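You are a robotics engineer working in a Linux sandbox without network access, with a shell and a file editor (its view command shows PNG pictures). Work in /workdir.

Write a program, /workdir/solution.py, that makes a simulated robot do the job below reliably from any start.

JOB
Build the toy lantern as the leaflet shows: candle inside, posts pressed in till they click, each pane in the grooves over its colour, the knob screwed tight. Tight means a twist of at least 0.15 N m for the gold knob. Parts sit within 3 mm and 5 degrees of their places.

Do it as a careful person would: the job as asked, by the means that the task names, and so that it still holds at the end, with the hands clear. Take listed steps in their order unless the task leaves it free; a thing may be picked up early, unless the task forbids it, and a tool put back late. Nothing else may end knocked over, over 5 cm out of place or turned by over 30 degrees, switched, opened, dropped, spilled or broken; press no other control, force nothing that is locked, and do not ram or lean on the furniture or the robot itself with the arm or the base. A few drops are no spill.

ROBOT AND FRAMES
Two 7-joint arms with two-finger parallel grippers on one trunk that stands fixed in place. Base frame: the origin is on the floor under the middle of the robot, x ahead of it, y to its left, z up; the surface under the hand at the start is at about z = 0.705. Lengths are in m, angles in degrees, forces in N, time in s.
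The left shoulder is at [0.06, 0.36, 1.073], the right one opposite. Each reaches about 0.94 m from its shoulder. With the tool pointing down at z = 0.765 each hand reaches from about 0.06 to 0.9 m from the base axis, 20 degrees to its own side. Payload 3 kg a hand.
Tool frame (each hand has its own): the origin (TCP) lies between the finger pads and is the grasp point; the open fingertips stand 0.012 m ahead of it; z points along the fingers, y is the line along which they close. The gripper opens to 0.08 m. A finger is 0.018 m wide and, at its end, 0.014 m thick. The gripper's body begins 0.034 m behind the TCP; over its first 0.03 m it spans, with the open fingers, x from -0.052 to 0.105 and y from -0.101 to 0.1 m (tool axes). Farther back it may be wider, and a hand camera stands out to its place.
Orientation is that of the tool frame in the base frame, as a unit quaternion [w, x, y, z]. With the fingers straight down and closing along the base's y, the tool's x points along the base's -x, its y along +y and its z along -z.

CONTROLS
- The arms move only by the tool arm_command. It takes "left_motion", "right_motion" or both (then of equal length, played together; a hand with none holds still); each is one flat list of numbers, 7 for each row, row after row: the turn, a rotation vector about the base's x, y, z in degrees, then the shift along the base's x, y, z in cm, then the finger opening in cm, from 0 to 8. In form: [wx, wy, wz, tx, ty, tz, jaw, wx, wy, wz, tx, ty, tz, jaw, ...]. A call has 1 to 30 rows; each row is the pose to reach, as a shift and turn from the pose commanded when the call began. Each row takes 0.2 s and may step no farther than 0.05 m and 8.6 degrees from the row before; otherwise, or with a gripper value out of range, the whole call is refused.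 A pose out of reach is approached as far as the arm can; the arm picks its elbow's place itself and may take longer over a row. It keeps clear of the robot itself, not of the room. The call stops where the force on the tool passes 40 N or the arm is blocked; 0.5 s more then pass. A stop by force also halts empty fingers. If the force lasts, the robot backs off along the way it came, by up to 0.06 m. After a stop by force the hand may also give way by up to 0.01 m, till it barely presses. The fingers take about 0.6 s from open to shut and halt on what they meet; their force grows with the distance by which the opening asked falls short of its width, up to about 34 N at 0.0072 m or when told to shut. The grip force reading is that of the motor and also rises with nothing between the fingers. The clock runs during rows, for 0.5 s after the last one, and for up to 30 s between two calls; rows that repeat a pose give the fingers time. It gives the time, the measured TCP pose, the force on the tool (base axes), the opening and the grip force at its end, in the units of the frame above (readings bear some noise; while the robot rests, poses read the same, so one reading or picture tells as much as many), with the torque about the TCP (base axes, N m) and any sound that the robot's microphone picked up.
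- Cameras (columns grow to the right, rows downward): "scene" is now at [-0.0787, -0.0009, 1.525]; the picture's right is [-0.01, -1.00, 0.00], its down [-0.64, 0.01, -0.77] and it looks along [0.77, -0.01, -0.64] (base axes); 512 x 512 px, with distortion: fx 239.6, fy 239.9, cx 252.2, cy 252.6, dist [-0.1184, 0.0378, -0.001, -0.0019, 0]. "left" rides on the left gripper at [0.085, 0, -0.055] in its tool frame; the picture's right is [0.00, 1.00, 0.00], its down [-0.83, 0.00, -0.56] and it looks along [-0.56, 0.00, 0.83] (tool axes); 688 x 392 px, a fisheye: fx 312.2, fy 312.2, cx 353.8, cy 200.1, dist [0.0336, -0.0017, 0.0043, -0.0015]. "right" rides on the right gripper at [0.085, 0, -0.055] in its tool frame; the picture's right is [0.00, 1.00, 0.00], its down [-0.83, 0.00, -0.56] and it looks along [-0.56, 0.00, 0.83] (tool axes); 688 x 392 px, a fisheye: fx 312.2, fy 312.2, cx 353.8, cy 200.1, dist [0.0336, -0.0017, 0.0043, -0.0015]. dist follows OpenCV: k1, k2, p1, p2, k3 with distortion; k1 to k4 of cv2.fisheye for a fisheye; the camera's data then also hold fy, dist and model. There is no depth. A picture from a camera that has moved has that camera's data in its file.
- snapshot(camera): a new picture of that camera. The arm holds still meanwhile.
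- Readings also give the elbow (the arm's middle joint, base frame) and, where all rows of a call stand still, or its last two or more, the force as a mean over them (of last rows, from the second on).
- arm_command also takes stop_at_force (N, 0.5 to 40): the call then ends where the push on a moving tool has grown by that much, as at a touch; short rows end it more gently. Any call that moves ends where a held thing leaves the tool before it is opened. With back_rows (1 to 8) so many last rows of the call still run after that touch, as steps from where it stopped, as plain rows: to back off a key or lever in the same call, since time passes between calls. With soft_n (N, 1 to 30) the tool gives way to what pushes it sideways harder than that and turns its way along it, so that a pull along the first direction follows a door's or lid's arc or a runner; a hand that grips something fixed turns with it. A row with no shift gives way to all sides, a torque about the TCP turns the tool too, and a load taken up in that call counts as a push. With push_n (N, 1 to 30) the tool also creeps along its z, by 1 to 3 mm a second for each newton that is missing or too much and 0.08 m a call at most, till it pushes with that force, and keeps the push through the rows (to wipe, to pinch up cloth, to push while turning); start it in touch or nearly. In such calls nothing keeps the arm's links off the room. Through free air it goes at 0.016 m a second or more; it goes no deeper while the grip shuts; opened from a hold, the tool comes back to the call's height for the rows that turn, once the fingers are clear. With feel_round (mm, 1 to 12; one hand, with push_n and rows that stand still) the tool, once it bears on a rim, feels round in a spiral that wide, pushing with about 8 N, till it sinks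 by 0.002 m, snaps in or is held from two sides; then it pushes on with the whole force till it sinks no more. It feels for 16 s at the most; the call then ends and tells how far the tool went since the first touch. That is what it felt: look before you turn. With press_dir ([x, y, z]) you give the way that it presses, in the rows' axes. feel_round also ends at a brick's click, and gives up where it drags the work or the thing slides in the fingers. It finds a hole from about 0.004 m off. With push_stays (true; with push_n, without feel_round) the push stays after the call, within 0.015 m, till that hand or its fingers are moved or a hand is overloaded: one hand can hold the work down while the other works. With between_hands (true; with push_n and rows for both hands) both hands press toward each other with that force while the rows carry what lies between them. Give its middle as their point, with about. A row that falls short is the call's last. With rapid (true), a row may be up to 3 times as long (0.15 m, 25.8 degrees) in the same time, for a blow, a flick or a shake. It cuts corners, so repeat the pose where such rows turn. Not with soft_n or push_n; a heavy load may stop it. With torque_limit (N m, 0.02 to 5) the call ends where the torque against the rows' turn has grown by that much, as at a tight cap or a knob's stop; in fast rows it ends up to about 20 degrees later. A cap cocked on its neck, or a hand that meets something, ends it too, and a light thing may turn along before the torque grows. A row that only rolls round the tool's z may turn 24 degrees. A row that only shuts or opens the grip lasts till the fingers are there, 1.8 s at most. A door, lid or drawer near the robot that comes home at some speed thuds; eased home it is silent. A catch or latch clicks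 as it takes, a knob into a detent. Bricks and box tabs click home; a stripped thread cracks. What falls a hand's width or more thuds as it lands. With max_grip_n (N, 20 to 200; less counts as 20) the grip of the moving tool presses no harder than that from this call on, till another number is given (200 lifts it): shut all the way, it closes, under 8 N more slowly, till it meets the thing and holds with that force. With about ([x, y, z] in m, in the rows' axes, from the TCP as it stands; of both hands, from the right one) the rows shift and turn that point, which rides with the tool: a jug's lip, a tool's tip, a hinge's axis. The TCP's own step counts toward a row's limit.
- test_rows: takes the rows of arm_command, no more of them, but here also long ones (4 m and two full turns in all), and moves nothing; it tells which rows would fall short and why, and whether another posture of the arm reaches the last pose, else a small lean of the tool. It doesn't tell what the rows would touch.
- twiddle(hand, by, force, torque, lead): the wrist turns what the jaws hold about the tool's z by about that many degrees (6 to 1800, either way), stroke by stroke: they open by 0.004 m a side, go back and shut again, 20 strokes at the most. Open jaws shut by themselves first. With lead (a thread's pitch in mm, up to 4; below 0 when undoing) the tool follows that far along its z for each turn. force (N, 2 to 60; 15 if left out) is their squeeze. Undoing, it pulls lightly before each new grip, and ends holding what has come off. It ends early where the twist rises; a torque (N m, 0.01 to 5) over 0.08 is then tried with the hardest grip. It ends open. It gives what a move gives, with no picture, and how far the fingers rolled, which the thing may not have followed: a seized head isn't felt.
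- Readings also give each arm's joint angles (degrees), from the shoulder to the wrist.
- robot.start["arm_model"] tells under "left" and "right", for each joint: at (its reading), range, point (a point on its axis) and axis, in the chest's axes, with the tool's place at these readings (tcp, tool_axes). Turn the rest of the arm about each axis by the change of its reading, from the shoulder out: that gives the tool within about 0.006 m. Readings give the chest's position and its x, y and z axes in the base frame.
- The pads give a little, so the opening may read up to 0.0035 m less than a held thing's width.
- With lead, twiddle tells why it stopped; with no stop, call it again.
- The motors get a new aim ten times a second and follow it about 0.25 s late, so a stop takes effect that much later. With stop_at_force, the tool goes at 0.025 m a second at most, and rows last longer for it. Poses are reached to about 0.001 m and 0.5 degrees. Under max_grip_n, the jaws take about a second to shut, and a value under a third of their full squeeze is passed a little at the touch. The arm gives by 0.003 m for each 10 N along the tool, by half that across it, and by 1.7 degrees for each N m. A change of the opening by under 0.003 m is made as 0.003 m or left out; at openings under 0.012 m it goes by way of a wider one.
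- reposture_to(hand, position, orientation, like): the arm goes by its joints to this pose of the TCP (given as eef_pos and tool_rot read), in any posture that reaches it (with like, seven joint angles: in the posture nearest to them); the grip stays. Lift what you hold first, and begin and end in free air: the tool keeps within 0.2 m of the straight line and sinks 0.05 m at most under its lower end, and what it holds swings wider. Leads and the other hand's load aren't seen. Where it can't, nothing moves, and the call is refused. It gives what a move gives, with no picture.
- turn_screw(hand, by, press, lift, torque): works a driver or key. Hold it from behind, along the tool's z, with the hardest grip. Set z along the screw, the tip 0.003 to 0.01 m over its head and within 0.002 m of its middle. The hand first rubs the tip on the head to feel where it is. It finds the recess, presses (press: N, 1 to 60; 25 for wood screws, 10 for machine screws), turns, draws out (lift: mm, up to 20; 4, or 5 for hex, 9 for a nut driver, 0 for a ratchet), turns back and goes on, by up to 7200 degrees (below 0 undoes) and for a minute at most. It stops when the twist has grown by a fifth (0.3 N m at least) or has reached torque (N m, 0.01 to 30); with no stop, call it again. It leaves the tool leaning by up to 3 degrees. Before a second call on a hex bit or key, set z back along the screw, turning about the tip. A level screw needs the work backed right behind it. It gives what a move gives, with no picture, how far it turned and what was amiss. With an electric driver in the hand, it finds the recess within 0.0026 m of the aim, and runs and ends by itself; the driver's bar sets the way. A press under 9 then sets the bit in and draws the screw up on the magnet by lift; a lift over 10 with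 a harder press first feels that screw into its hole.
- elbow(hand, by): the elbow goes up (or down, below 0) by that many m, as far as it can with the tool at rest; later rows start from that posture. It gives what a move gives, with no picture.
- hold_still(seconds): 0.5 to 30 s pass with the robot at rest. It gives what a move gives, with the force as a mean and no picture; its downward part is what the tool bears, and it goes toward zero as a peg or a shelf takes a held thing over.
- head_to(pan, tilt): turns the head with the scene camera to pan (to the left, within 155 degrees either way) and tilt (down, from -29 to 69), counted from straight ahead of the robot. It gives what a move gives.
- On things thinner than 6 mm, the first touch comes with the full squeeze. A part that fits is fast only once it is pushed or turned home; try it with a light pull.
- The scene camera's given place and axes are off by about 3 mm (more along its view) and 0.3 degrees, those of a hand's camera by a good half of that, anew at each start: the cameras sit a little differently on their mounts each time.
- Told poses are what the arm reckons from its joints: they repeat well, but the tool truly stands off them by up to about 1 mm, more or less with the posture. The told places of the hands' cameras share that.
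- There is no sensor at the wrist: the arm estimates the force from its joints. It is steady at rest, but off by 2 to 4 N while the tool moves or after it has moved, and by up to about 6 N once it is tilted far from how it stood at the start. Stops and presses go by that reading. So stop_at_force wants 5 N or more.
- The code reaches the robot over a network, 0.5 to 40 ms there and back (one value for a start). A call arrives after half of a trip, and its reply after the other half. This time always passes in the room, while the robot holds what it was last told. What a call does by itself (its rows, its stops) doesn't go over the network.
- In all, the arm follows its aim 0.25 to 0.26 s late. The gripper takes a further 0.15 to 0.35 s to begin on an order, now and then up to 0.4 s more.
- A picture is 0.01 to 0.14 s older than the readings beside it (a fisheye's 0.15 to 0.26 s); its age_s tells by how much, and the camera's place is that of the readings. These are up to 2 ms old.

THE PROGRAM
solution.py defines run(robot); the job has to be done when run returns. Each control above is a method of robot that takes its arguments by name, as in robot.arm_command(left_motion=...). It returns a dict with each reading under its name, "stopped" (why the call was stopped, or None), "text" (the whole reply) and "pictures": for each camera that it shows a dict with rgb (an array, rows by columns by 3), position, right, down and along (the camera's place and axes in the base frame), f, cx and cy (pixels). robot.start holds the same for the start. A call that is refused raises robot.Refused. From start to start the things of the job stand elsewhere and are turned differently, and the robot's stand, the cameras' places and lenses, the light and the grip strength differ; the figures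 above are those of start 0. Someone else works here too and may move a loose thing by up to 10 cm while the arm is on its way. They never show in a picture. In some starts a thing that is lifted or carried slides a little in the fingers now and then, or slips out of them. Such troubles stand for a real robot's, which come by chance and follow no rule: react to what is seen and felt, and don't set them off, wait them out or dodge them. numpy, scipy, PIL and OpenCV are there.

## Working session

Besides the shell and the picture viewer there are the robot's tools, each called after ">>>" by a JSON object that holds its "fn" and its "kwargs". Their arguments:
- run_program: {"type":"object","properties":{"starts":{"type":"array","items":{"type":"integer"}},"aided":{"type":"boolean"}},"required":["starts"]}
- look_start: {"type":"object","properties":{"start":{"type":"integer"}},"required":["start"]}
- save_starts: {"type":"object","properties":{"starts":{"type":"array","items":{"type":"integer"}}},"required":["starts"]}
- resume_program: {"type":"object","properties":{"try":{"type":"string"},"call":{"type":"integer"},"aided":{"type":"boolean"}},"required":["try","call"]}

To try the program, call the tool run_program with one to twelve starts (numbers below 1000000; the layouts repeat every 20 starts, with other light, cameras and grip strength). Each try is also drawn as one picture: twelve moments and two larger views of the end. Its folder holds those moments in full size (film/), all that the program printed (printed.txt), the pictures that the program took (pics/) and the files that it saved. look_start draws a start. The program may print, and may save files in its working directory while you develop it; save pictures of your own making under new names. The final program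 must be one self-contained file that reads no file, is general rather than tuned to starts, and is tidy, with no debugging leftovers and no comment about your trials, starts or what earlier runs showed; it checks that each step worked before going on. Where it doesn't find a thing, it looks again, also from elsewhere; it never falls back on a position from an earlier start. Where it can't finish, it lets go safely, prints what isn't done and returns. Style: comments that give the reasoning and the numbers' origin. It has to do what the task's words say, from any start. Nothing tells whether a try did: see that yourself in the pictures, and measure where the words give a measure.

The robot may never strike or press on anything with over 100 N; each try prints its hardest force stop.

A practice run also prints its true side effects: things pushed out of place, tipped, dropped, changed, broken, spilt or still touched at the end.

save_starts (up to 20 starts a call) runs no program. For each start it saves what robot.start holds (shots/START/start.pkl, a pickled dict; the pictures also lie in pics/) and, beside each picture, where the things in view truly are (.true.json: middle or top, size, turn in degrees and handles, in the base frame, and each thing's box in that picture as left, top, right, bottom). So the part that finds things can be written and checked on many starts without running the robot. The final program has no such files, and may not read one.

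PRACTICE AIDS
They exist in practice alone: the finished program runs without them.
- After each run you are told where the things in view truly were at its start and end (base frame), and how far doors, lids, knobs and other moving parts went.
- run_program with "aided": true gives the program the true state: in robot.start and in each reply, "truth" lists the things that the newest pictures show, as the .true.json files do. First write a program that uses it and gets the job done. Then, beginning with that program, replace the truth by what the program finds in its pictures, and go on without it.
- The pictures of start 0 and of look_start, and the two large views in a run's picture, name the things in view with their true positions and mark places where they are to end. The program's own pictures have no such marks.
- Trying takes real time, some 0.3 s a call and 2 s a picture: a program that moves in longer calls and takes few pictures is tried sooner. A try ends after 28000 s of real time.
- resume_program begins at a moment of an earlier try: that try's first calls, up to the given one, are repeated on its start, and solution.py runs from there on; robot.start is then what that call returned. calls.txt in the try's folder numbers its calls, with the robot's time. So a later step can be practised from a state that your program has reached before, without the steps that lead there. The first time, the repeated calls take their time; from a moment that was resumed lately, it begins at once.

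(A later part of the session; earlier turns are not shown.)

```bash
cd /workdir && wc -l src/* dev/* && cat src/a_geom.py
```

```text
  364 src/a_geom.py
   81 src/b_parts.py
  198 src/c_hand.py
  141 src/d_scene.py
  339 src/e_job.py
   19 dev/brief.py
    4 dev/build.sh
   44 dev/cam.py
  101 dev/e1.py
   11 dev/e2.py
   26 dev/e3.py
    7 dev/e4.py
    7 dev/e5.py
   26 dev/e6.py
    4 dev/e7.py
   30 dev/gripdata.py
   86 dev/hooks.py
   12 dev/knobtruth.py
   33 dev/lib0.py
   15 dev/mont.py
   10 dev/moves.py
    1 dev/none.py
    9 dev/resume.py
   14 dev/t1.py
    8 dev/t10.py
   15 dev/t11.py
   21 dev/t12.py
   25 dev/t13.py
   27 dev/t2.py
   26 dev/t3.py
   15 dev/t4.py
   35 dev/t5.py
   12 dev/t6.py
   23 dev/t7.py
   23 dev/t8.py
   10 dev/t9.py
   43 dev/vis.py
 1865 total
import functools

import cv2
import numpy as np
from scipy.spatial import ConvexHull
from scipy.spatial.transform import Rotation

MM = 0.001
UP = np.array([0.0, 0.0, 1.0])
DOWN = np.diag([-1.0, 1.0, -1.0])  # the tool's axes with the fingers down, closing along y
TABLE_Z = 0.705
WOOD = (0.13, 0.36)  # log ratios red/green and green/blue of table and trays, against the gripper's grey
CAMERA_IN_TOOL = np.array([0.085, 0.0, -0.055])


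# ---------------------------------------------------------------- poses (4 x 4 matrices)

def turn(x=0.0, y=0.0, z=0.0):
    """Rotation matrix of a rotation vector given in degrees."""
    return cv2.Rodrigues(np.radians([x, y, z]).astype(float))[0]


def turn_of(rotation):
    """Rotation vector, in degrees, of a rotation matrix."""
    return Rotation.from_matrix(rotation).as_rotvec(degrees=True)


def pose(position=(0, 0, 0), rotation=np.eye(3)):
    matrix = np.eye(4)
    matrix[:3, :3] = rotation
    matrix[:3, 3] = position
    return matrix


def nudge(six):
    """Pose of three shifts (m) and three turns (degrees)."""
    return pose(six[:3], turn(*six[3:]))


def inverse(matrix):
    return pose(-matrix[:3, :3].T @ matrix[:3, 3], matrix[:3, :3].T)


def carry(matrix, points):
    return np.asarray(points, float) @ matrix[:3, :3].T + matrix[:3, 3]


def shifted(matrix, shift):
    """The pose moved along the base's axes."""
    return pose(matrix[:3, 3] + shift, matrix[:3, :3])


def yaw_of(matrix):
    return np.degrees(np.arctan2(matrix[1, 0], matrix[0, 0]))


def tilt_of(matrix):
    return np.degrees(np.arccos(np.clip(matrix[2, 2], -1, 1)))


def wrap(angle, period=360.0):
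    return (angle + period / 2) % period - period / 2


def unit(vector):
    vector = np.asarray(vector, float)
    return vector / (np.linalg.norm(vector, axis=-1, keepdims=True) + 1e-12)


# ---------------------------------------------------------------- shapes

class Piece:
    """A convex piece of one colour, from its corner points in mm."""

    def __init__(self, colour, points):
        self.colour = colour
        self.points = np.asarray(points, float) * MM
        self.faces = np.unique(ConvexHull(self.points).equations.round(9), axis=0)

    def distance(self, points):
        """How far points lie outside the piece (below 0: inside); too short off its corners."""
        return (points @ self.faces[:, :3].T + self.faces[:, 3]).max(axis=-1)

    def blocks(self, eye, points, margin, beyond):
        """Which sight lines from eye to points pass through the piece, grown by margin.

        With beyond, a hit behind the point counts too."""
        normals = self.faces[:, :3]
        slack = margin - self.faces[:, 3] - normals @ eye
        rate = (points - eye) @ normals.T
        reach = slack / np.where(np.abs(rate) < 1e-12, 1e-12, rate)
        enter = np.where(rate < 0, reach, 0).max(axis=1)
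        leave = np.where(rate >= 0, reach, np.inf).min(axis=1)
        return (enter < leave) & (beyond | (enter < 1))


def box(colour, xs, ys, zs):
    return Piece(colour, [(x, y, z) for x in xs for y in ys for z in zs])


def lathe(colour, *rings):
    """A round piece through the given (radius, height) rings."""
    angles = np.linspace(0, 2 * np.pi, 32, endpoint=False)
    return Piece(colour, [(r * np.cos(a), r * np.sin(a), z) for r, z in rings for a in angles])


def fingers(opening):
    """Both fingers and the gripper's body in the tool frame, as things that hide the view."""
    pieces = [box("hand", (-52, 45), (-101, 101), (-64, -34))]
    for side in (-1, 1):
        y = opening / MM / 2
        pieces.append(box("hand", (-10, 10), (side * (y - 1), side * (y + 15)), (-12, 12.5)))
        pieces.append(Piece("hand", [(x, side * (y + dy), z) for x in (-12, 12) for dy, z in
                                     ((5, -8), (16, -2), (22, -36), (48, -36), (42, -20))]))
    return pieces


# ---------------------------------------------------------------- pictures

def ramp(value, low, high):
    return np.clip((value - low) / (high - low), 0, 1)


class View:
    """One picture of a hand's camera, with the lens and the camera's told place."""

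    def __init__(self, picture, opening, mount):
        axes = np.array([picture["right"], picture["down"], picture["along"]], float).T
        self.told = pose(picture["position"], Rotation.from_matrix(axes).as_matrix())
        self.focal = np.array([picture["f"], picture["fy"]], float)
        self.centre = np.array([picture["cx"], picture["cy"]], float)
        self.lens = np.array(picture["dist"], float)
        self.set_mount(mount)
        self.tool = self.told @ inverse(TOLD_MOUNT)
        self.hand = [(piece, self.tool) for piece in fingers(opening)]
        # The gripper's grey body fills the two lower corners of every picture: dividing by it
        # takes out exposure and colour cast.
        rgb = picture["rgb"].astype(np.float32) + 2
        grey = np.median(np.concatenate([rgb[-14:-2, 30:70], rgb[-14:-2, -58:-28]], 1), (0, 1))
        self.rgb = cv2.GaussianBlur(rgb / grey.astype(np.float32), (0, 0), 0.6)
        self.rgb *= self.tint()
        self.masks = {}

    def tint(self):
        """The factors that give the table's wood its usual colour: a window's light may fall on it
        and not on the gripper."""
        steps = np.linspace(-0.25, 0.25, 41)
        points = np.dstack(np.meshgrid(self.eye[0] + steps, self.eye[1] + steps, [TABLE_Z])).reshape(-1, 3)
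        pixels = self.project(points)
        logs = np.log(sample(self.rgb, pixels[None])[0][self.within(pixels) & ~self.hidden(points, ())])
        off = -np.diff(logs, axis=1) - WOOD
        off = off[(np.linalg.norm(off, axis=1) < 0.3) & (logs.max(axis=1) > -1.1)]
        red, blue = np.median(off, axis=0) if len(off) > 50 else (0, 0)
        return np.exp([-red, 0, blue]).astype(np.float32)

    def set_mount(self, mount):
        self.camera = self.told @ nudge(mount)
        self.eye = self.camera[:3, 3]

    def mask(self, colour):
        """How much (0 to 1) each pixel is of this colour.

        The limits, in log ratios, run halfway between the wood and each paint."""
        if colour not in self.masks:
            logs = np.log(cv2.GaussianBlur(self.rgb, (0, 0), 0.7))
            rg, gb = logs[..., 0] - logs[..., 1], logs[..., 1] - logs[..., 2]
            light = logs.max(axis=2)
            lit = ramp(light, -1.7, -1.3)
            if colour == "red":
                mask = ramp(rg - 0.6 * gb, 0.12, 0.32) * lit
            elif colour == "yellow":
                mask = ramp(gb, 0.58, 0.78) * ramp(rg, -0.15, 0) * ramp(rg, 0.75, 0.55) * lit
            elif colour == "green":
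                mask = ramp(rg, -0.2, -0.45) * ramp(gb, 0.15, 0.35) * lit
            elif colour == "white":
                mask = ramp(gb + rg, 0.40, 0.27) * ramp(gb, -0.3, -0.15) * ramp(light, -1, -0.7)
            elif colour == "black":
                mask = ramp(light, -0.75, -1.15) * ramp(np.hypot(rg, gb), 1.0, 0.75)
            else:  # a pane: red and yellow, the one printed on the other
                mask = np.maximum(self.mask("red"), ramp(gb + rg, 0.85, 1.05) * ramp(rg, -0.15, 0) * lit)
            self.masks[colour] = mask.astype(np.float32)
        return self.masks[colour]

    def project(self, points, camera=None):
        """Pixels of base-frame points (cv2.fisheye's model)."""
        camera = self.camera if camera is None else camera
        local = (np.asarray(points, float) - camera[:3, 3]) @ camera[:3, :3]
        radius = np.hypot(local[..., 0], local[..., 1]) + 1e-12
        angle = np.minimum(np.arctan2(radius, local[..., 2]), 1.5)
        bent = angle * np.polyval([*self.lens[::-1], 1], angle ** 2)
        return local[..., :2] * (bent / radius)[..., None] * self.focal + self.centre

    def within(self, pixels, border=4):
        """Which pixels lie in the picture and inside the lens's dark rim (1.08 f from the middle)."""
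        height, width = self.rgb.shape[:2]
        inside = (pixels > border).all(-1) & (pixels < np.array([width, height]) - 1 - border).all(-1)
        return inside & (np.linalg.norm((pixels - self.centre) / self.focal, axis=-1) < 1.08)

    def hidden(self, points, others, colour=None):
        """Which points are hidden by the hand or other pieces, or lie before their own colour."""
        result = np.zeros(len(points), bool)
        for piece, place in [*self.hand, *others]:
            back = inverse(place)
            same = piece.colour == colour
            result |= piece.blocks(carry(back, self.eye), carry(back, points), 0.5 * MM, same)
        return result


def sample(image, pixels):
    pixels = pixels.astype(np.float32)
    return cv2.remap(image, pixels[..., 0], pixels[..., 1], cv2.INTER_LINEAR,
                     borderMode=cv2.BORDER_REPLICATE)


# The hand cameras look 34.17 degrees (0.5617 : 0.8273) off the tool's z, toward the fingers.
TOLD_MOUNT = pose(CAMERA_IN_TOOL, turn(y=-34.17) @ turn(z=90))


# ---------------------------------------------------------------- fitting shapes to pictures

def outline(view, piece, place, spacing=3.0):
    """Points on the piece's outline (own frame), their pixels and outward directions."""
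    world = carry(place, piece.points)
    sight = unit(world - view.eye)
    ahead = unit(sight.mean(axis=0))
    across = unit(np.cross(ahead, view.camera[:3, 1]))
    flat = sight @ np.array([across, np.cross(ahead, across)]).T / np.maximum(sight @ ahead, 0.05)[:, None]
    ring = cv2.convexHull((flat * 1000).astype(np.float32), returnPoints=False)[:, 0]
    ring = np.append(ring, ring[0])
    along = np.append(0, np.cumsum(np.linalg.norm(np.diff(sight[ring], axis=0), axis=1)))
    stops = np.linspace(0, along[-1], int(np.clip(along[-1] * view.focal[0] / spacing, 12, 150)), endpoint=False)
    edge = np.searchsorted(along, stops, side="right") - 1
    share = ((stops - along[edge]) / np.diff(along)[edge])[:, None]
    start, end = piece.points[ring[edge]], piece.points[ring[edge + 1]]
    points = start + share * (end - start)
    pixels = view.project(carry(place, points))
    tangent = unit(view.project(carry(place, points + 0.01 * (end - start))) - pixels)
    normal = tangent[:, ::-1] * [1, -1]
    inward = view.project(carry(place, points + 0.01 * (piece.points.mean(axis=0) - points))) - pixels
    normal *= -np.sign((normal * inward).sum(axis=1))[:, None]
    return points, pixels, normal


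def match_edges(view, shape, place, reach, others):
    """For each visible outline point, the nearby pixel where its colour really ends."""
    found = []
    steps = np.arange(-reach - 3.5, reach + 3.6, 0.5)
    for piece in shape:
        if piece.colour is None:
            continue
        points, pixels, normal = outline(view, piece, place)
        rest = [(other, place) for other in shape if other is not piece]
        keep = view.within(pixels) & ~view.hidden(carry(place, points), [*rest, *others], piece.colour)
        if not keep.any():
            continue
        points, pixels, normal = points[keep], pixels[keep], normal[keep]
        line = pixels[:, None] + steps[:, None] * normal[:, None]
        side = (normal[:, ::-1] * [1, -1])[:, None]
        colours = sum(sample(view.rgb, line + k * side) for k in (-1, 0, 1)) / 3
        inside = sample(view.mask(piece.colour), line)
        slope = np.linalg.norm(colours[:, 2:] - colours[:, :-2], axis=2)[:, 5:-5]
        own = np.maximum(inside[:, 1:-13], inside[:, 4:-10])
        beyond = np.minimum(inside[:, 10:-4], inside[:, 13:-1])
        peak = (slope[:, 1:-1] >= slope[:, :-2]) & (slope[:, 1:-1] > slope[:, 2:])
        change = np.maximum(own - beyond, 0)
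        merit = peak * change * slope[:, 1:-1] * np.exp(-0.7 * (steps[7:-7] / reach) ** 2)
        rows, best = np.arange(len(points)), merit.argmax(axis=1)
        before, top, after = (slope[rows, best + k] for k in range(3))
        fine = np.clip(0.5 * (before - after) / np.minimum(before - 2 * top + after, -1e-9), -1, 1)
        offset = steps[7:-7][best] + 0.5 * fine
        good = (merit[rows, best] > 0) & (change[rows, best] > 0.3)
        found.append(np.column_stack([points, pixels + offset[:, None] * normal, normal, good]))
    return np.concatenate(found) if found else np.zeros((0, 8))


def misses(view, edges, place, camera=None):
    """Distances in pixels, across the outline, from the model's points to the edges found."""
    return ((view.project(carry(place, edges[:, :3]), camera) - edges[:, 3:5]) * edges[:, 5:7]).sum(axis=1)


def robust_solve(residuals, x, spread, scale):
    """Gauss-Newton with Cauchy weights; spread is each unknown's expected size (0 fixes it).

    Neighbouring edge points err together, so each counts as if it were 1 px uncertain."""
    free = np.flatnonzero(spread)
    x = x.copy()
    for _ in range(4):
        now = residuals(x)
        slopes = np.column_stack([(residuals(x + 1e-3 * spread * (np.arange(len(x)) == k)) - now) * 1e3
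                                  for k in free])
        weighted = slopes.T / (1 + (now / scale) ** 2)
        x[free] -= spread[free] * np.linalg.solve(weighted @ slopes + np.eye(len(free)),
                                                  weighted @ now + x[free] / spread[free])
    return x


def fit(shape, guess, views, spread, reaches=(12, 6, 3, 2), others=()):
    """Refine a pose on the pictures' edges. Returns it with the share of the outline that fits.

    spread: how far the guess may be off along (mm) and about (degrees) the part's own axes."""
    spread = np.array(spread, float) * [MM, MM, MM, 1, 1, 1]
    x = np.zeros(6)
    for reach in reaches:
        every = [match_edges(view, shape, guess @ nudge(x), reach, others) for view in views]
        edges = [each[each[:, 7] > 0] for each in every]
        if sum(map(len, edges)) < 8:
            return guess, 0.0

        def residuals(six):
            place = guess @ nudge(six)
            return np.concatenate([misses(view, each, place) for view, each in zip(views, edges)])

        x = robust_solve(residuals, x, spread, reach / 4)
    return guess @ nudge(x), (np.abs(residuals(x)) < 1.2).sum() / sum(map(len, every))


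# ---------------------------------------------------------------- searching

GRID = 4 * MM  # three to four pixels in the pictures taken from survey height


def sighted(view):
    """The pixels that show the room, not the gripper or the lens's rim."""
    height, width = view.rgb.shape[:2]
    free = view.within(np.dstack(np.meshgrid(np.arange(width), np.arange(height))), 1).astype(np.float32)
    for piece, place in view.hand:
        cv2.fillPoly(free, [outline(view, piece, place)[1].round().astype(np.int32)], 0)
    return free


def candidates(shape, views, area, height, rotations, count):
    """The places in the area (x and y ranges) that look most like the shape, best first.

    Each view's colours are cast onto level slices through the shape; a place scores by how much
    more of the right colour lies inside the shape than in a band round it."""
    xs, ys = (np.arange(low, high, GRID) for low, high in area)
    cells = np.dstack(np.meshgrid(xs, ys, [0.0], indexing="ij")).reshape(len(xs), len(ys), 3)
    steps = np.arange(-24, 25) * GRID  # wide enough for the square roof's corners
    stencil = np.dstack(np.meshgrid(steps, steps, [0.0], indexing="ij")).reshape(49, 49, 3)
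    free = [sighted(view) for view in views]
    scores = np.zeros((len(rotations), len(xs), len(ys)), np.float32)
    colours = {piece.colour for piece in shape} - {None}
    for colour in colours:
        pieces = [piece for piece in shape if piece.colour == colour]
        tall = np.concatenate([piece.points for piece in pieces]) @ rotations[0][2]
        levels = np.linspace(tall.min(), tall.max(), int(np.clip(np.ptp(tall) / (6 * MM), 1, 5)) + 2)[1:-1]
        slices = []
        for level in levels:
            total, seen = 0, 0
            for view, clear in zip(views, free):
                pixels = view.project(cells + (height + level) * UP)
                weight = sample(clear, pixels)
                total, seen = total + weight * sample(view.mask(colour), pixels), seen + weight
            slices.append(total / np.maximum(seen, 1))
        for score, rotation in zip(scores, rotations):
            gap = np.array([np.min([piece.distance((stencil + level * UP) @ rotation) for piece in pieces], axis=0)
                            for level in levels])
            inside, band = gap < 1.5 * MM, (gap > 4 * MM) & (gap < 12 * MM)
            for picture, kernel in zip(slices, inside / inside.sum() - band / band.sum()):
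                score += cv2.filter2D(picture, -1, kernel / len(colours), borderType=cv2.BORDER_CONSTANT)
    best, which = scores.max(axis=0), scores.argmax(axis=0)
    peaks = np.argwhere((best == cv2.dilate(best, np.ones((11, 11)))) & (best > 0.08))
    peaks = sorted(map(tuple, peaks), key=lambda peak: -best[peak])[:count]
    return [(pose(cells[peak] + height * UP, rotations[which[peak]]), best[peak]) for peak in peaks]
```

```bash
cd /workdir && cat src/b_parts.py src/c_hand.py
```

```text
# ---------------------------------------------------------------- the parts
# Sizes in mm, measured in calibrated close-up pictures. Each part's origin is the middle of the
# face that it stands on (the base's: of its top face), with z up.

TRAY_Z = TABLE_Z + 5 * MM
BASE_Z = TABLE_Z + 24 * MM
RACK_Z = TABLE_Z + 21 * MM
CORNERS = [(-1, -1), (1, -1), (1, 1), (-1, 1)]


class Kind:
    """A kind of part and how it is handled. Lengths are given in mm.

    period: the turn about z after which it looks the same (0: round); floors: heights that it may
    stand at; grasp: the TCP's height over its origin; width: between the shut fingers;
    entry: its height over its seat at which it meets its hole, groove or rod."""

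    def __init__(self, name, shape, period=0, floors=(TABLE_Z, TRAY_Z), grasp=0, width=0, entry=0):
        self.name, self.shape, self.period, self.floors = name, shape, period, floors
        self.grasp, self.width, self.entry = grasp * MM, width * MM, entry * MM
        heights = np.concatenate([piece.points[:, 2] for piece in shape])
        self.bottom, self.top = heights.min(), heights.max()
        self.opening = self.width + 18 * MM


BASE = Kind("base", [piece for s in (-1, 1) for piece in (box("red", (-30, 30), (s * 31, s * 53), (0, 0.01)),
                                                          box("yellow", (s * 31, s * 53), (-30, 30), (0, 0.01)))]
            + [box(None, (-60, 60), (-60, 60), (-24, -3)), lathe(None, (22.5, 0), (22.5, 6))],
            period=180, floors=(BASE_Z,))
CANDLE = Kind("candle", [lathe("white", (18, 0), (18, 28.5), (16.7, 29.7)),
                         lathe("yellow", (2.5, 30), (4.6, 35), (0.5, 48))], grasp=24, width=35.5, entry=6)
POST = Kind("post", [box("black", (-8.8, 8.8), (-8.8, 8.8), (0.2, 99.8)), lathe(None, (3.5, 100), (3.5, 108)),
                     box(None, (-4.5, 4.5), (-4.5, 4.5), (-12, 0))],
            period=90, floors=(RACK_Z,), grasp=88, width=18, entry=12)
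RED_PANE, YELLOW_PANE = (Kind(colour + " pane", [box("pane", (-36.5, 36.5), (-2, 2), (0, 98))], period=180,
                              floors=(TRAY_Z,), grasp=88, width=4, entry=100) for colour in ("red", "yellow"))
ROOF = Kind("square roof", [Piece("red", [(a * r, b * r, z) for a, b in CORNERS for r, z in ((62, 0), (62, 10), (15, 30))]),
                            lathe("red", (15, 30), (15, 42)), lathe(None, (4, 42), (4, 97))],
            period=90, grasp=70, width=8, entry=8)
BEAD = Kind("bead", [lathe("green", (12, 0), (14, 2), (14, 14), (12, 16))], grasp=16, width=27, entry=55)
ROUND_ROOF = Kind("round roof", [lathe("red", (38, 3), (12, 18)), lathe("red", (12, 18), (12, 28))],
                  grasp=32, width=23, entry=39)
KNOB = Kind("knob", [lathe("yellow", (13.8, 0), (13.8, 14), (11, 19), (7.5, 21.5), (3, 23))],
            grasp=14, width=27.5, entry=11)
PANES = (RED_PANE, YELLOW_PANE)


def seat(x, y, z, yaw=0):
    return pose(np.array([x, y, z]) * MM, turn(z=yaw))


# The leaflet's steps in its order, each with the part's place on the base. The base's red fields
# lie at its y = 42 and -42 mm, the yellow ones at its x.
STEPS = [(CANDLE, seat(0, 0, 0)),
         *[(POST, seat(42 * a, 42 * b, 0)) for a, b in CORNERS],
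         (RED_PANE, seat(0, 42, 0)), (RED_PANE, seat(0, -42, 0)),
         (YELLOW_PANE, seat(42, 0, 0, 90)), (YELLOW_PANE, seat(-42, 0, 0, 90)),
         (ROOF, seat(0, 0, 100)), (BEAD, seat(0, 0, 142)), (ROUND_ROOF, seat(0, 0, 158)), (KNOB, seat(0, 0, 186))]


def tray(middle):
    """The rim of a tray (300 x 270 mm, 17 mm high) round this middle."""
    x, y = middle
    return [box(None, (x + s * 130, x + s * 135), (y - 150, y + 150), (0, 17)) for s in (-1, 1)] + \
           [box(None, (x - 135, x + 135), (y + s * 145, y + s * 150), (0, 17)) for s in (-1, 1)]


# Each tray with its rack, from the middle of the row of parts that stands in it.
POST_TRAY = tray((-60, 0)) + [box(None, (-20, 20), (-118, 118), (0, 20))]
PANE_TRAY = tray((0, -80)) + [box(None, (x - 8, x + 8), (-32, 32), (0, 23)) for x in (-90, -30, 30, 90)]


def moved(shape, place):
    """The shape's pieces, set at this pose."""
    return [Piece(piece.colour, carry(place, piece.points) / MM) for piece in shape]


def placed(shape, place):
    return [(piece, place) for piece in shape]


# ---------------------------------------------------------------- moving

class Slipped(Exception):
    """The part that was being carried is no longer in the fingers."""


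# How far from the shoulder, seen from above, the wrist is at ease. Nearer, the elbow folds up to
# its stop (at 0.30 m) when the wrist passes shoulder height; farther, the arm is nearly straight.
NEAREST, FARTHEST = 0.33, 0.74


class Hand:
    """One arm with its gripper and camera. Poses are the tool's, in the base frame."""

    def __init__(self, robot, name):
        self.robot, self.name = robot, name
        self.side = 1 if name == "left" else -1
        self.middle = -75 * self.side  # the yaw in the middle of the last joint's range
        self.mount = np.zeros(6)  # how the camera truly sits against its told place
        self.jaw = 0.08
        self.holds = None  # the kind of part in the fingers
        self.grip = None  # its pose in the tool frame
        self.take_in(robot.start)

    def take_in(self, reply):
        w, x, y, z = reply[self.name + "_tool_rot"]
        self.now = pose(reply[self.name + "_eef_pos"], Rotation.from_quat([x, y, z, w]).as_matrix())
        self.force = np.array(reply[self.name + "_ft_force"])
        self.twist = reply[self.name + "_torque"][2]
        self.width = reply[self.name + "_grip_width"]
        self.reply = reply
        self.halted = bool(reply.get("stopped")) or "out of reach" in reply["text"]
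        if self.holds and self.width < self.holds.width / 3:
            self.holds = None
            raise Slipped
        return reply

    def yaw(self, tool):
        """The tool's turn about the vertical (0: camera toward the robot), without a jump
        within the last joint's range."""
        closing = tool[:3, 1]
        return self.middle + wrap(np.degrees(np.arctan2(-closing[0], closing[1])) - self.middle)

    def outward(self, tool):
        """From the shoulder to the wrist (0.21 m behind the TCP), seen from above."""
        return (carry(tool, -0.21 * UP) - [0.06, 0.36 * self.side, 0]) * [1, 1, 0]

    def play(self, poses, **options):
        """One arm_command through these poses, a row each. Pushes go straight down."""
        if "push_n" in options and tilt_of(self.now) < 178:
            options["press_dir"] = [0, 0, -1]
        rows = []
        for each in poses:
            rows += [*turn_of(each[:3, :3] @ self.now[:3, :3].T),
                     *(100 * (each[:3, 3] - self.now[:3, 3])), 100 * self.jaw]
        motion = {self.name + "_motion": [round(float(value), 4) for value in rows]}
        return self.take_in(self.robot.arm_command(**motion, **options))

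    def go(self, *targets, step=0.04, rest=0, **options):
        """Straight lines through the targets, bent round the shoulder, then so many rows at rest.

        Tells whether the tool got there."""
        poses, last = [], self.now
        for target in targets:
            swing = self.yaw(target) - self.yaw(last)
            lean = turn_of((turn(z=swing) @ last[:3, :3]).T @ target[:3, :3])
            shift = target[:3, 3] - last[:3, 3]
            count = int(np.ceil(max(np.linalg.norm(shift) / step, (abs(swing) + np.linalg.norm(lean)) / 8, 1)))
            poses += [pose(last[:3, 3] + s * shift, turn(z=s * swing) @ last[:3, :3] @ turn(*(s * lean)))
                      for s in np.arange(1, count + 1) / count]
            last = target
        least = min(NEAREST, *np.linalg.norm([self.outward(self.now), self.outward(last)], axis=1))
        poses = [shifted(each, unit(self.outward(each)) * max(least - np.linalg.norm(self.outward(each)), 0))
                 for each in poses] + [last] * rest
        # A call takes 30 rows, and its turns must stay well under 180 degrees.
        for chunk in np.array_split(np.array(poses), (len(poses) + 19) // 20):
            self.play(chunk, **options)
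            if self.halted:
                return False
        return True

    def trim(self, target):
        """Go to the target, and once more if need be: the joints settle up to 0.5 mm off."""
        for _ in range(2):
            self.go(target, rest=2)
            if np.linalg.norm((self.now - target)[:2, 3]) < 0.4 * MM:
                break

    def roll(self, degrees, step=23, **options):
        """Turn about the vertical on the spot. Returns how far the tool really turned."""
        start, left = self.yaw(self.now), degrees
        while abs(left) > 0.5:
            part = np.clip(left, -25 * step, 25 * step).clip(-160, 160)
            shares = np.arange(1, np.ceil(abs(part) / step) + 1) / np.ceil(abs(part) / step)
            left -= part
            self.play([pose(self.now[:3, 3], turn(z=s * part) @ self.now[:3, :3]) for s in shares], **options)
            if self.halted:
                break
        return self.yaw(self.now) - start

    def set_jaw(self, opening, **options):
        self.jaw = opening
        return self.play([self.now], **options)

    def look(self):
        picture = self.robot.snapshot(camera=self.name)["pictures"][self.name]
        view = View(picture, self.width, self.mount)
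        self.now = view.tool  # told ten times finer than in the readings
        return view


def tool_at(position, yaw, lean=0):
    """The tool pointing down, or leaning about its closing line (above 0: away from its camera)."""
    return pose(position, turn(z=yaw) @ turn(y=lean) @ DOWN)


def at_height(tool, z):
    return shifted(tool, (z - tool[2, 3]) * UP)


def calibrate(hand, views, base):
    """Find how the hand's camera really sits, from views of the base with the tool turned.

    The cameras sit about 2 mm and 0.2 degrees off; the base lies level on the table."""
    edges = []
    for view in views:
        place, _ = fit(BASE.shape, base, [view], (10, 10, 5, 1, 1, 5))
        found = match_edges(view, BASE.shape, place, 2, ())
        edges.append(found[found[:, 7] > 0])
    base = pose([*base[:2, 3], BASE_Z], turn(z=yaw_of(base)))

    def residuals(x):
        return np.concatenate([misses(view, each, base @ nudge(x[:6]), view.told @ nudge(x[6:]))
                               for view, each in zip(views, edges)])

    x = np.zeros(12)
    spread = np.array([10 * MM, 10 * MM, 0.7 * MM, 0.1, 0.1, 5, 2 * MM, 2 * MM, 2 * MM, 0.2, 0.2, 0.2])
    for scale in (5, 1, 0.5):
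        x = robust_solve(residuals, x, spread, scale)
    hand.mount = x[6:]
    return base @ nudge(x[:6]), np.mean(np.abs(residuals(x)) < 1)


# ---------------------------------------------------------------- keeping clear

@functools.cache
def hand_points(opening):
    """Points over the surface of fingers, gripper, camera and wrist (tool frame)."""
    boxes = [((-32, 32), (-102, 102), (-70, -34)), ((-54, -20), (-19, 19), (-85, -44)),
             ((30, 113), (-16, 16), (-85, -48)), ((-50, 50), (-50, 50), (-130, -110)),
             ((-88, 88), (-88, 88), (-190, -180))]
    for side in (-1, 1):
        y = opening / MM / 2
        boxes += [((-10, 10), (side * y, side * (y + 14)), (-10, 12)),
                  ((-12, 12), (side * y, side * (y + 27)), (-34, -10))]
    return MM * np.concatenate([np.stack(np.meshgrid(*[np.linspace(a, b, int(abs(b - a) / 7) + 2) for a, b in each]),
                                         axis=-1).reshape(-1, 3) for each in boxes])


class Relief:
    """How high things stand round a point of the table, in 2 mm cells."""

    def __init__(self, things, middle):
        self.corner = middle[:2] - 0.3
        self.heights = np.full((300, 300), TABLE_Z, np.float32)
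        for piece, place in things:
            points = carry(place, piece.points)
            layer = np.zeros_like(self.heights)
            cv2.fillConvexPoly(layer, cv2.convexHull(self.cells(points)), points[:, 2].max())
            np.maximum(self.heights, layer, out=self.heights)
        self.grown = {}

    def cells(self, points):
        return ((points[:, :2] - self.corner) / (2 * MM)).round().astype(np.int32)

    def room(self, points):
        """How many mm (up to 16) the points may be off sideways and still clear everything."""
        columns, rows = self.cells(points).clip(0, 299).T
        for margin in (16, 10, 6, 2):
            if margin not in self.grown:
                disc = cv2.getStructuringElement(cv2.MORPH_ELLIPSE, (margin + 1, margin + 1))
                self.grown[margin] = cv2.dilate(self.heights, disc)
            if (points[:, 2] > self.grown[margin][rows, columns] + 1.5 * MM).all():
                return margin
        return 0


def trouble(hand, tool, opening, relief, liked=None):
    """How awkward it is to sink to this pose from above, in degrees of wrist turn.

    Best is a pose with room round it, within easy reach, upright and near the yaw liked (else with
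    the camera toward the robot)."""
    yaw, reach = hand.yaw(tool), np.linalg.norm(hand.outward(tool))
    crowding = {16: 0, 10: 60, 6: 160, 2: 400, 0: 5000}[relief.room(carry(tool, hand_points(opening)))]
    strain = abs(yaw - (hand.middle / 3 if liked is None else liked)) + 1000 * (abs(yaw - hand.middle) > 150)
    return crowding + strain + 10 * (180 - tilt_of(tool)) + 15 * max(NEAREST - reach, reach - FARTHEST, 0) / MM
```

```bash
cd /workdir && cat src/d_scene.py
```

```text
# ---------------------------------------------------------------- what stands where

TABLE_AREA = ((0.20, 0.86), (-0.66, 0.70))


class Part:
    def __init__(self, kind, place):
        self.kind, self.place = kind, place

    def grasp(self, yaw, lean):
        return tool_at(carry(self.place, self.kind.grasp * UP), yaw_of(self.place) + yaw, lean)


def slack(kind, shift, degrees):
    """A spread for fit: a standing part may be shifted and turned, and a pane leans in its rack."""
    return shift, shift, 0.5, 2 * (kind in PANES), 0, degrees * (kind.period > 0)


def refine(kind, guess, views, others=(), shift=8):
    """Fit a standing part on each floor that it may stand on, and keep the best.

    A post is too slim for the search to tell its turn, so it is fitted from three."""
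    fits = [fit(kind.shape, at_height(guess, z) @ pose(rotation=turn(z=yaw)), views, slack(kind, shift, 12), others=others)
            for z in kind.floors for yaw in ((0, -30, 30) if kind is POST else (0,))]
    return max(fits, key=lambda each: each[1])


def showing(views, shape, place):
    """The views that have most of the shape in sight."""
    corners = carry(place, np.concatenate([piece.points for piece in shape if piece.colour]))
    return [view for view in views
            if np.mean(view.within(view.project(corners)) & ~view.hidden(corners, ())) > 0.7]


def find(kind, views, count, area=TABLE_AREA, allowed=lambda place: True):
    """Up to count parts of this shape, best first, as (pose, how well it fits).

    A true part fits in every view; the toys and the leaflet's drawings fit in one at most."""
    rotations = [turn(z=yaw) for yaw in range(0, max(kind.period, 1), 10)]
    results = []
    for guess, _ in candidates(kind.shape, views, area, np.mean(kind.floors), rotations, 16 + count):
        seen = showing(views, kind.shape, guess)
        if seen and allowed(guess):
            place, _ = refine(kind, guess, seen)
            shares = sorted(fit(kind.shape, place, [view], slack(kind, 4, 6), (6, 3, 2))[1] for view in seen)
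            results.append((place, np.mean([0.4, *shares][-2:])))
    found = []
    for place, share in sorted(results, key=lambda each: -each[1]):
        if share > (0.62 if kind.period else 0.75) and all(apart(place, other) > 0.025 for other, _ in found):
            found.append((place, share))
    return found[:count]


def apart(one, other):
    return np.linalg.norm((one - other)[:2, 3])


def pane_kind(place, views):
    """A pane's colour is the one that covers most of it; the other is its print."""
    points = carry(place, MM * np.array([(x, 0, z) for x in range(-33, 34, 6) for z in range(30, 97, 6)]))
    red = sum((sample(view.mask("red"), view.project(points)[None])
               - sample(view.mask("yellow"), view.project(points)[None])).sum()
              for view in showing(views, RED_PANE.shape, place) or views)
    return RED_PANE if red > 0 else YELLOW_PANE


def row_pose(parts, along):
    """The pose on the table of a full row of four parts (60 mm apart) along the x or y axis."""
    if len(parts) == 4:
        points = np.array(sorted((part.place[:2, 3] for part in parts), key=lambda point: point[along]))
        if np.allclose(np.linalg.norm(np.diff(points, axis=0), axis=1), 0.06, atol=0.008):
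            x, y = points[-1] - points[0]
            return pose([*points.mean(axis=0), TABLE_Z], turn(z=np.degrees(np.arctan2(y, x)) - 90 * along))
    return None


class Scene:
    """The lantern as far as it is built, the loose parts and the trays."""

    def __init__(self):
        self.base = None
        self.built = []  # as (kind, seat)
        self.lantern = list(BASE.shape)  # in the base's own frame
        self.loose = []
        self.trays = {}

    def add(self, kind, place):
        self.built.append((kind, place))
        self.lantern += moved(kind.shape, place)

    def things(self, but=None):
        """Every piece that stands on the table, as (piece, pose)."""
        return [*placed(self.lantern, self.base), *sum(self.trays.values(), []),
                *[each for part in self.loose if part is not but for each in placed(part.kind.shape, part.place)]]

    def top(self):
        if self.base is None:
            return RACK_Z + POST.top
        return max(carry(place, piece.points)[:, 2].max() for piece, place in self.things())

    def near(self, place, but=None):
        """The pieces close enough to hide a part at this place or to blend with it."""
        return [(piece, at) for piece, at in self.things(but)
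                if np.linalg.norm(carry(at, piece.points.mean(axis=0))[:2] - place[:2, 3]) < 0.17]

    def find_lantern(self, views):
        """Look for the lantern all over the table: by its fields, or by its roof once that hides them."""
        roofed = (ROOF in [kind for kind, _ in self.built])
        kind = Kind("lantern", moved(ROOF.shape, seat(0, 0, 100)), 90, BASE.floors) if roofed else BASE
        rotations = [turn(z=yaw) for yaw in range(0, kind.period, 10)]
        best = 0.5
        for guess, _ in candidates(kind.shape, views, TABLE_AREA, BASE_Z, rotations, 5):
            # Of the turns that look alike, the one nearest to the last keeps the seats' order.
            yaws = yaw_of(guess) + np.arange(0, 360, kind.period)
            last = 0 if self.base is None else yaw_of(self.base)
            for yaw in sorted(yaws, key=lambda each: abs(wrap(each - last))):
                place, share = fit(self.lantern, pose(guess[:3, 3], turn(z=yaw)),
                                   showing(views, kind.shape, guess), slack(BASE, 8, 8))
                if share > best + 0.02:
                    best, found = share, place
        if best > 0.5:
            self.base = found
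        return best > 0.5

    def find_parts(self, views):
        """Look for all parts that are not built in yet."""
        def outside(place):
            return np.abs((inverse(self.base) @ place)[:2, 3]).max() > 0.06

        wanted = [kind for kind, _ in STEPS[len(self.built):]]
        self.loose = []
        for kind in dict.fromkeys(RED_PANE if kind in PANES else kind for kind in wanted):
            count = sum(each is kind or (each in PANES and kind in PANES) for each in wanted)
            self.loose += [Part(pane_kind(place, views) if kind in PANES else kind, place)
                           for place, _ in find(kind, views, count, allowed=outside)]
        for along, kinds, shape in ((0, PANES, PANE_TRAY), (1, (POST,), POST_TRAY)):
            place = row_pose([part for part in self.loose if part.kind in kinds], along)
            if place is not None:
                self.trays[along] = placed(shape, place)
```

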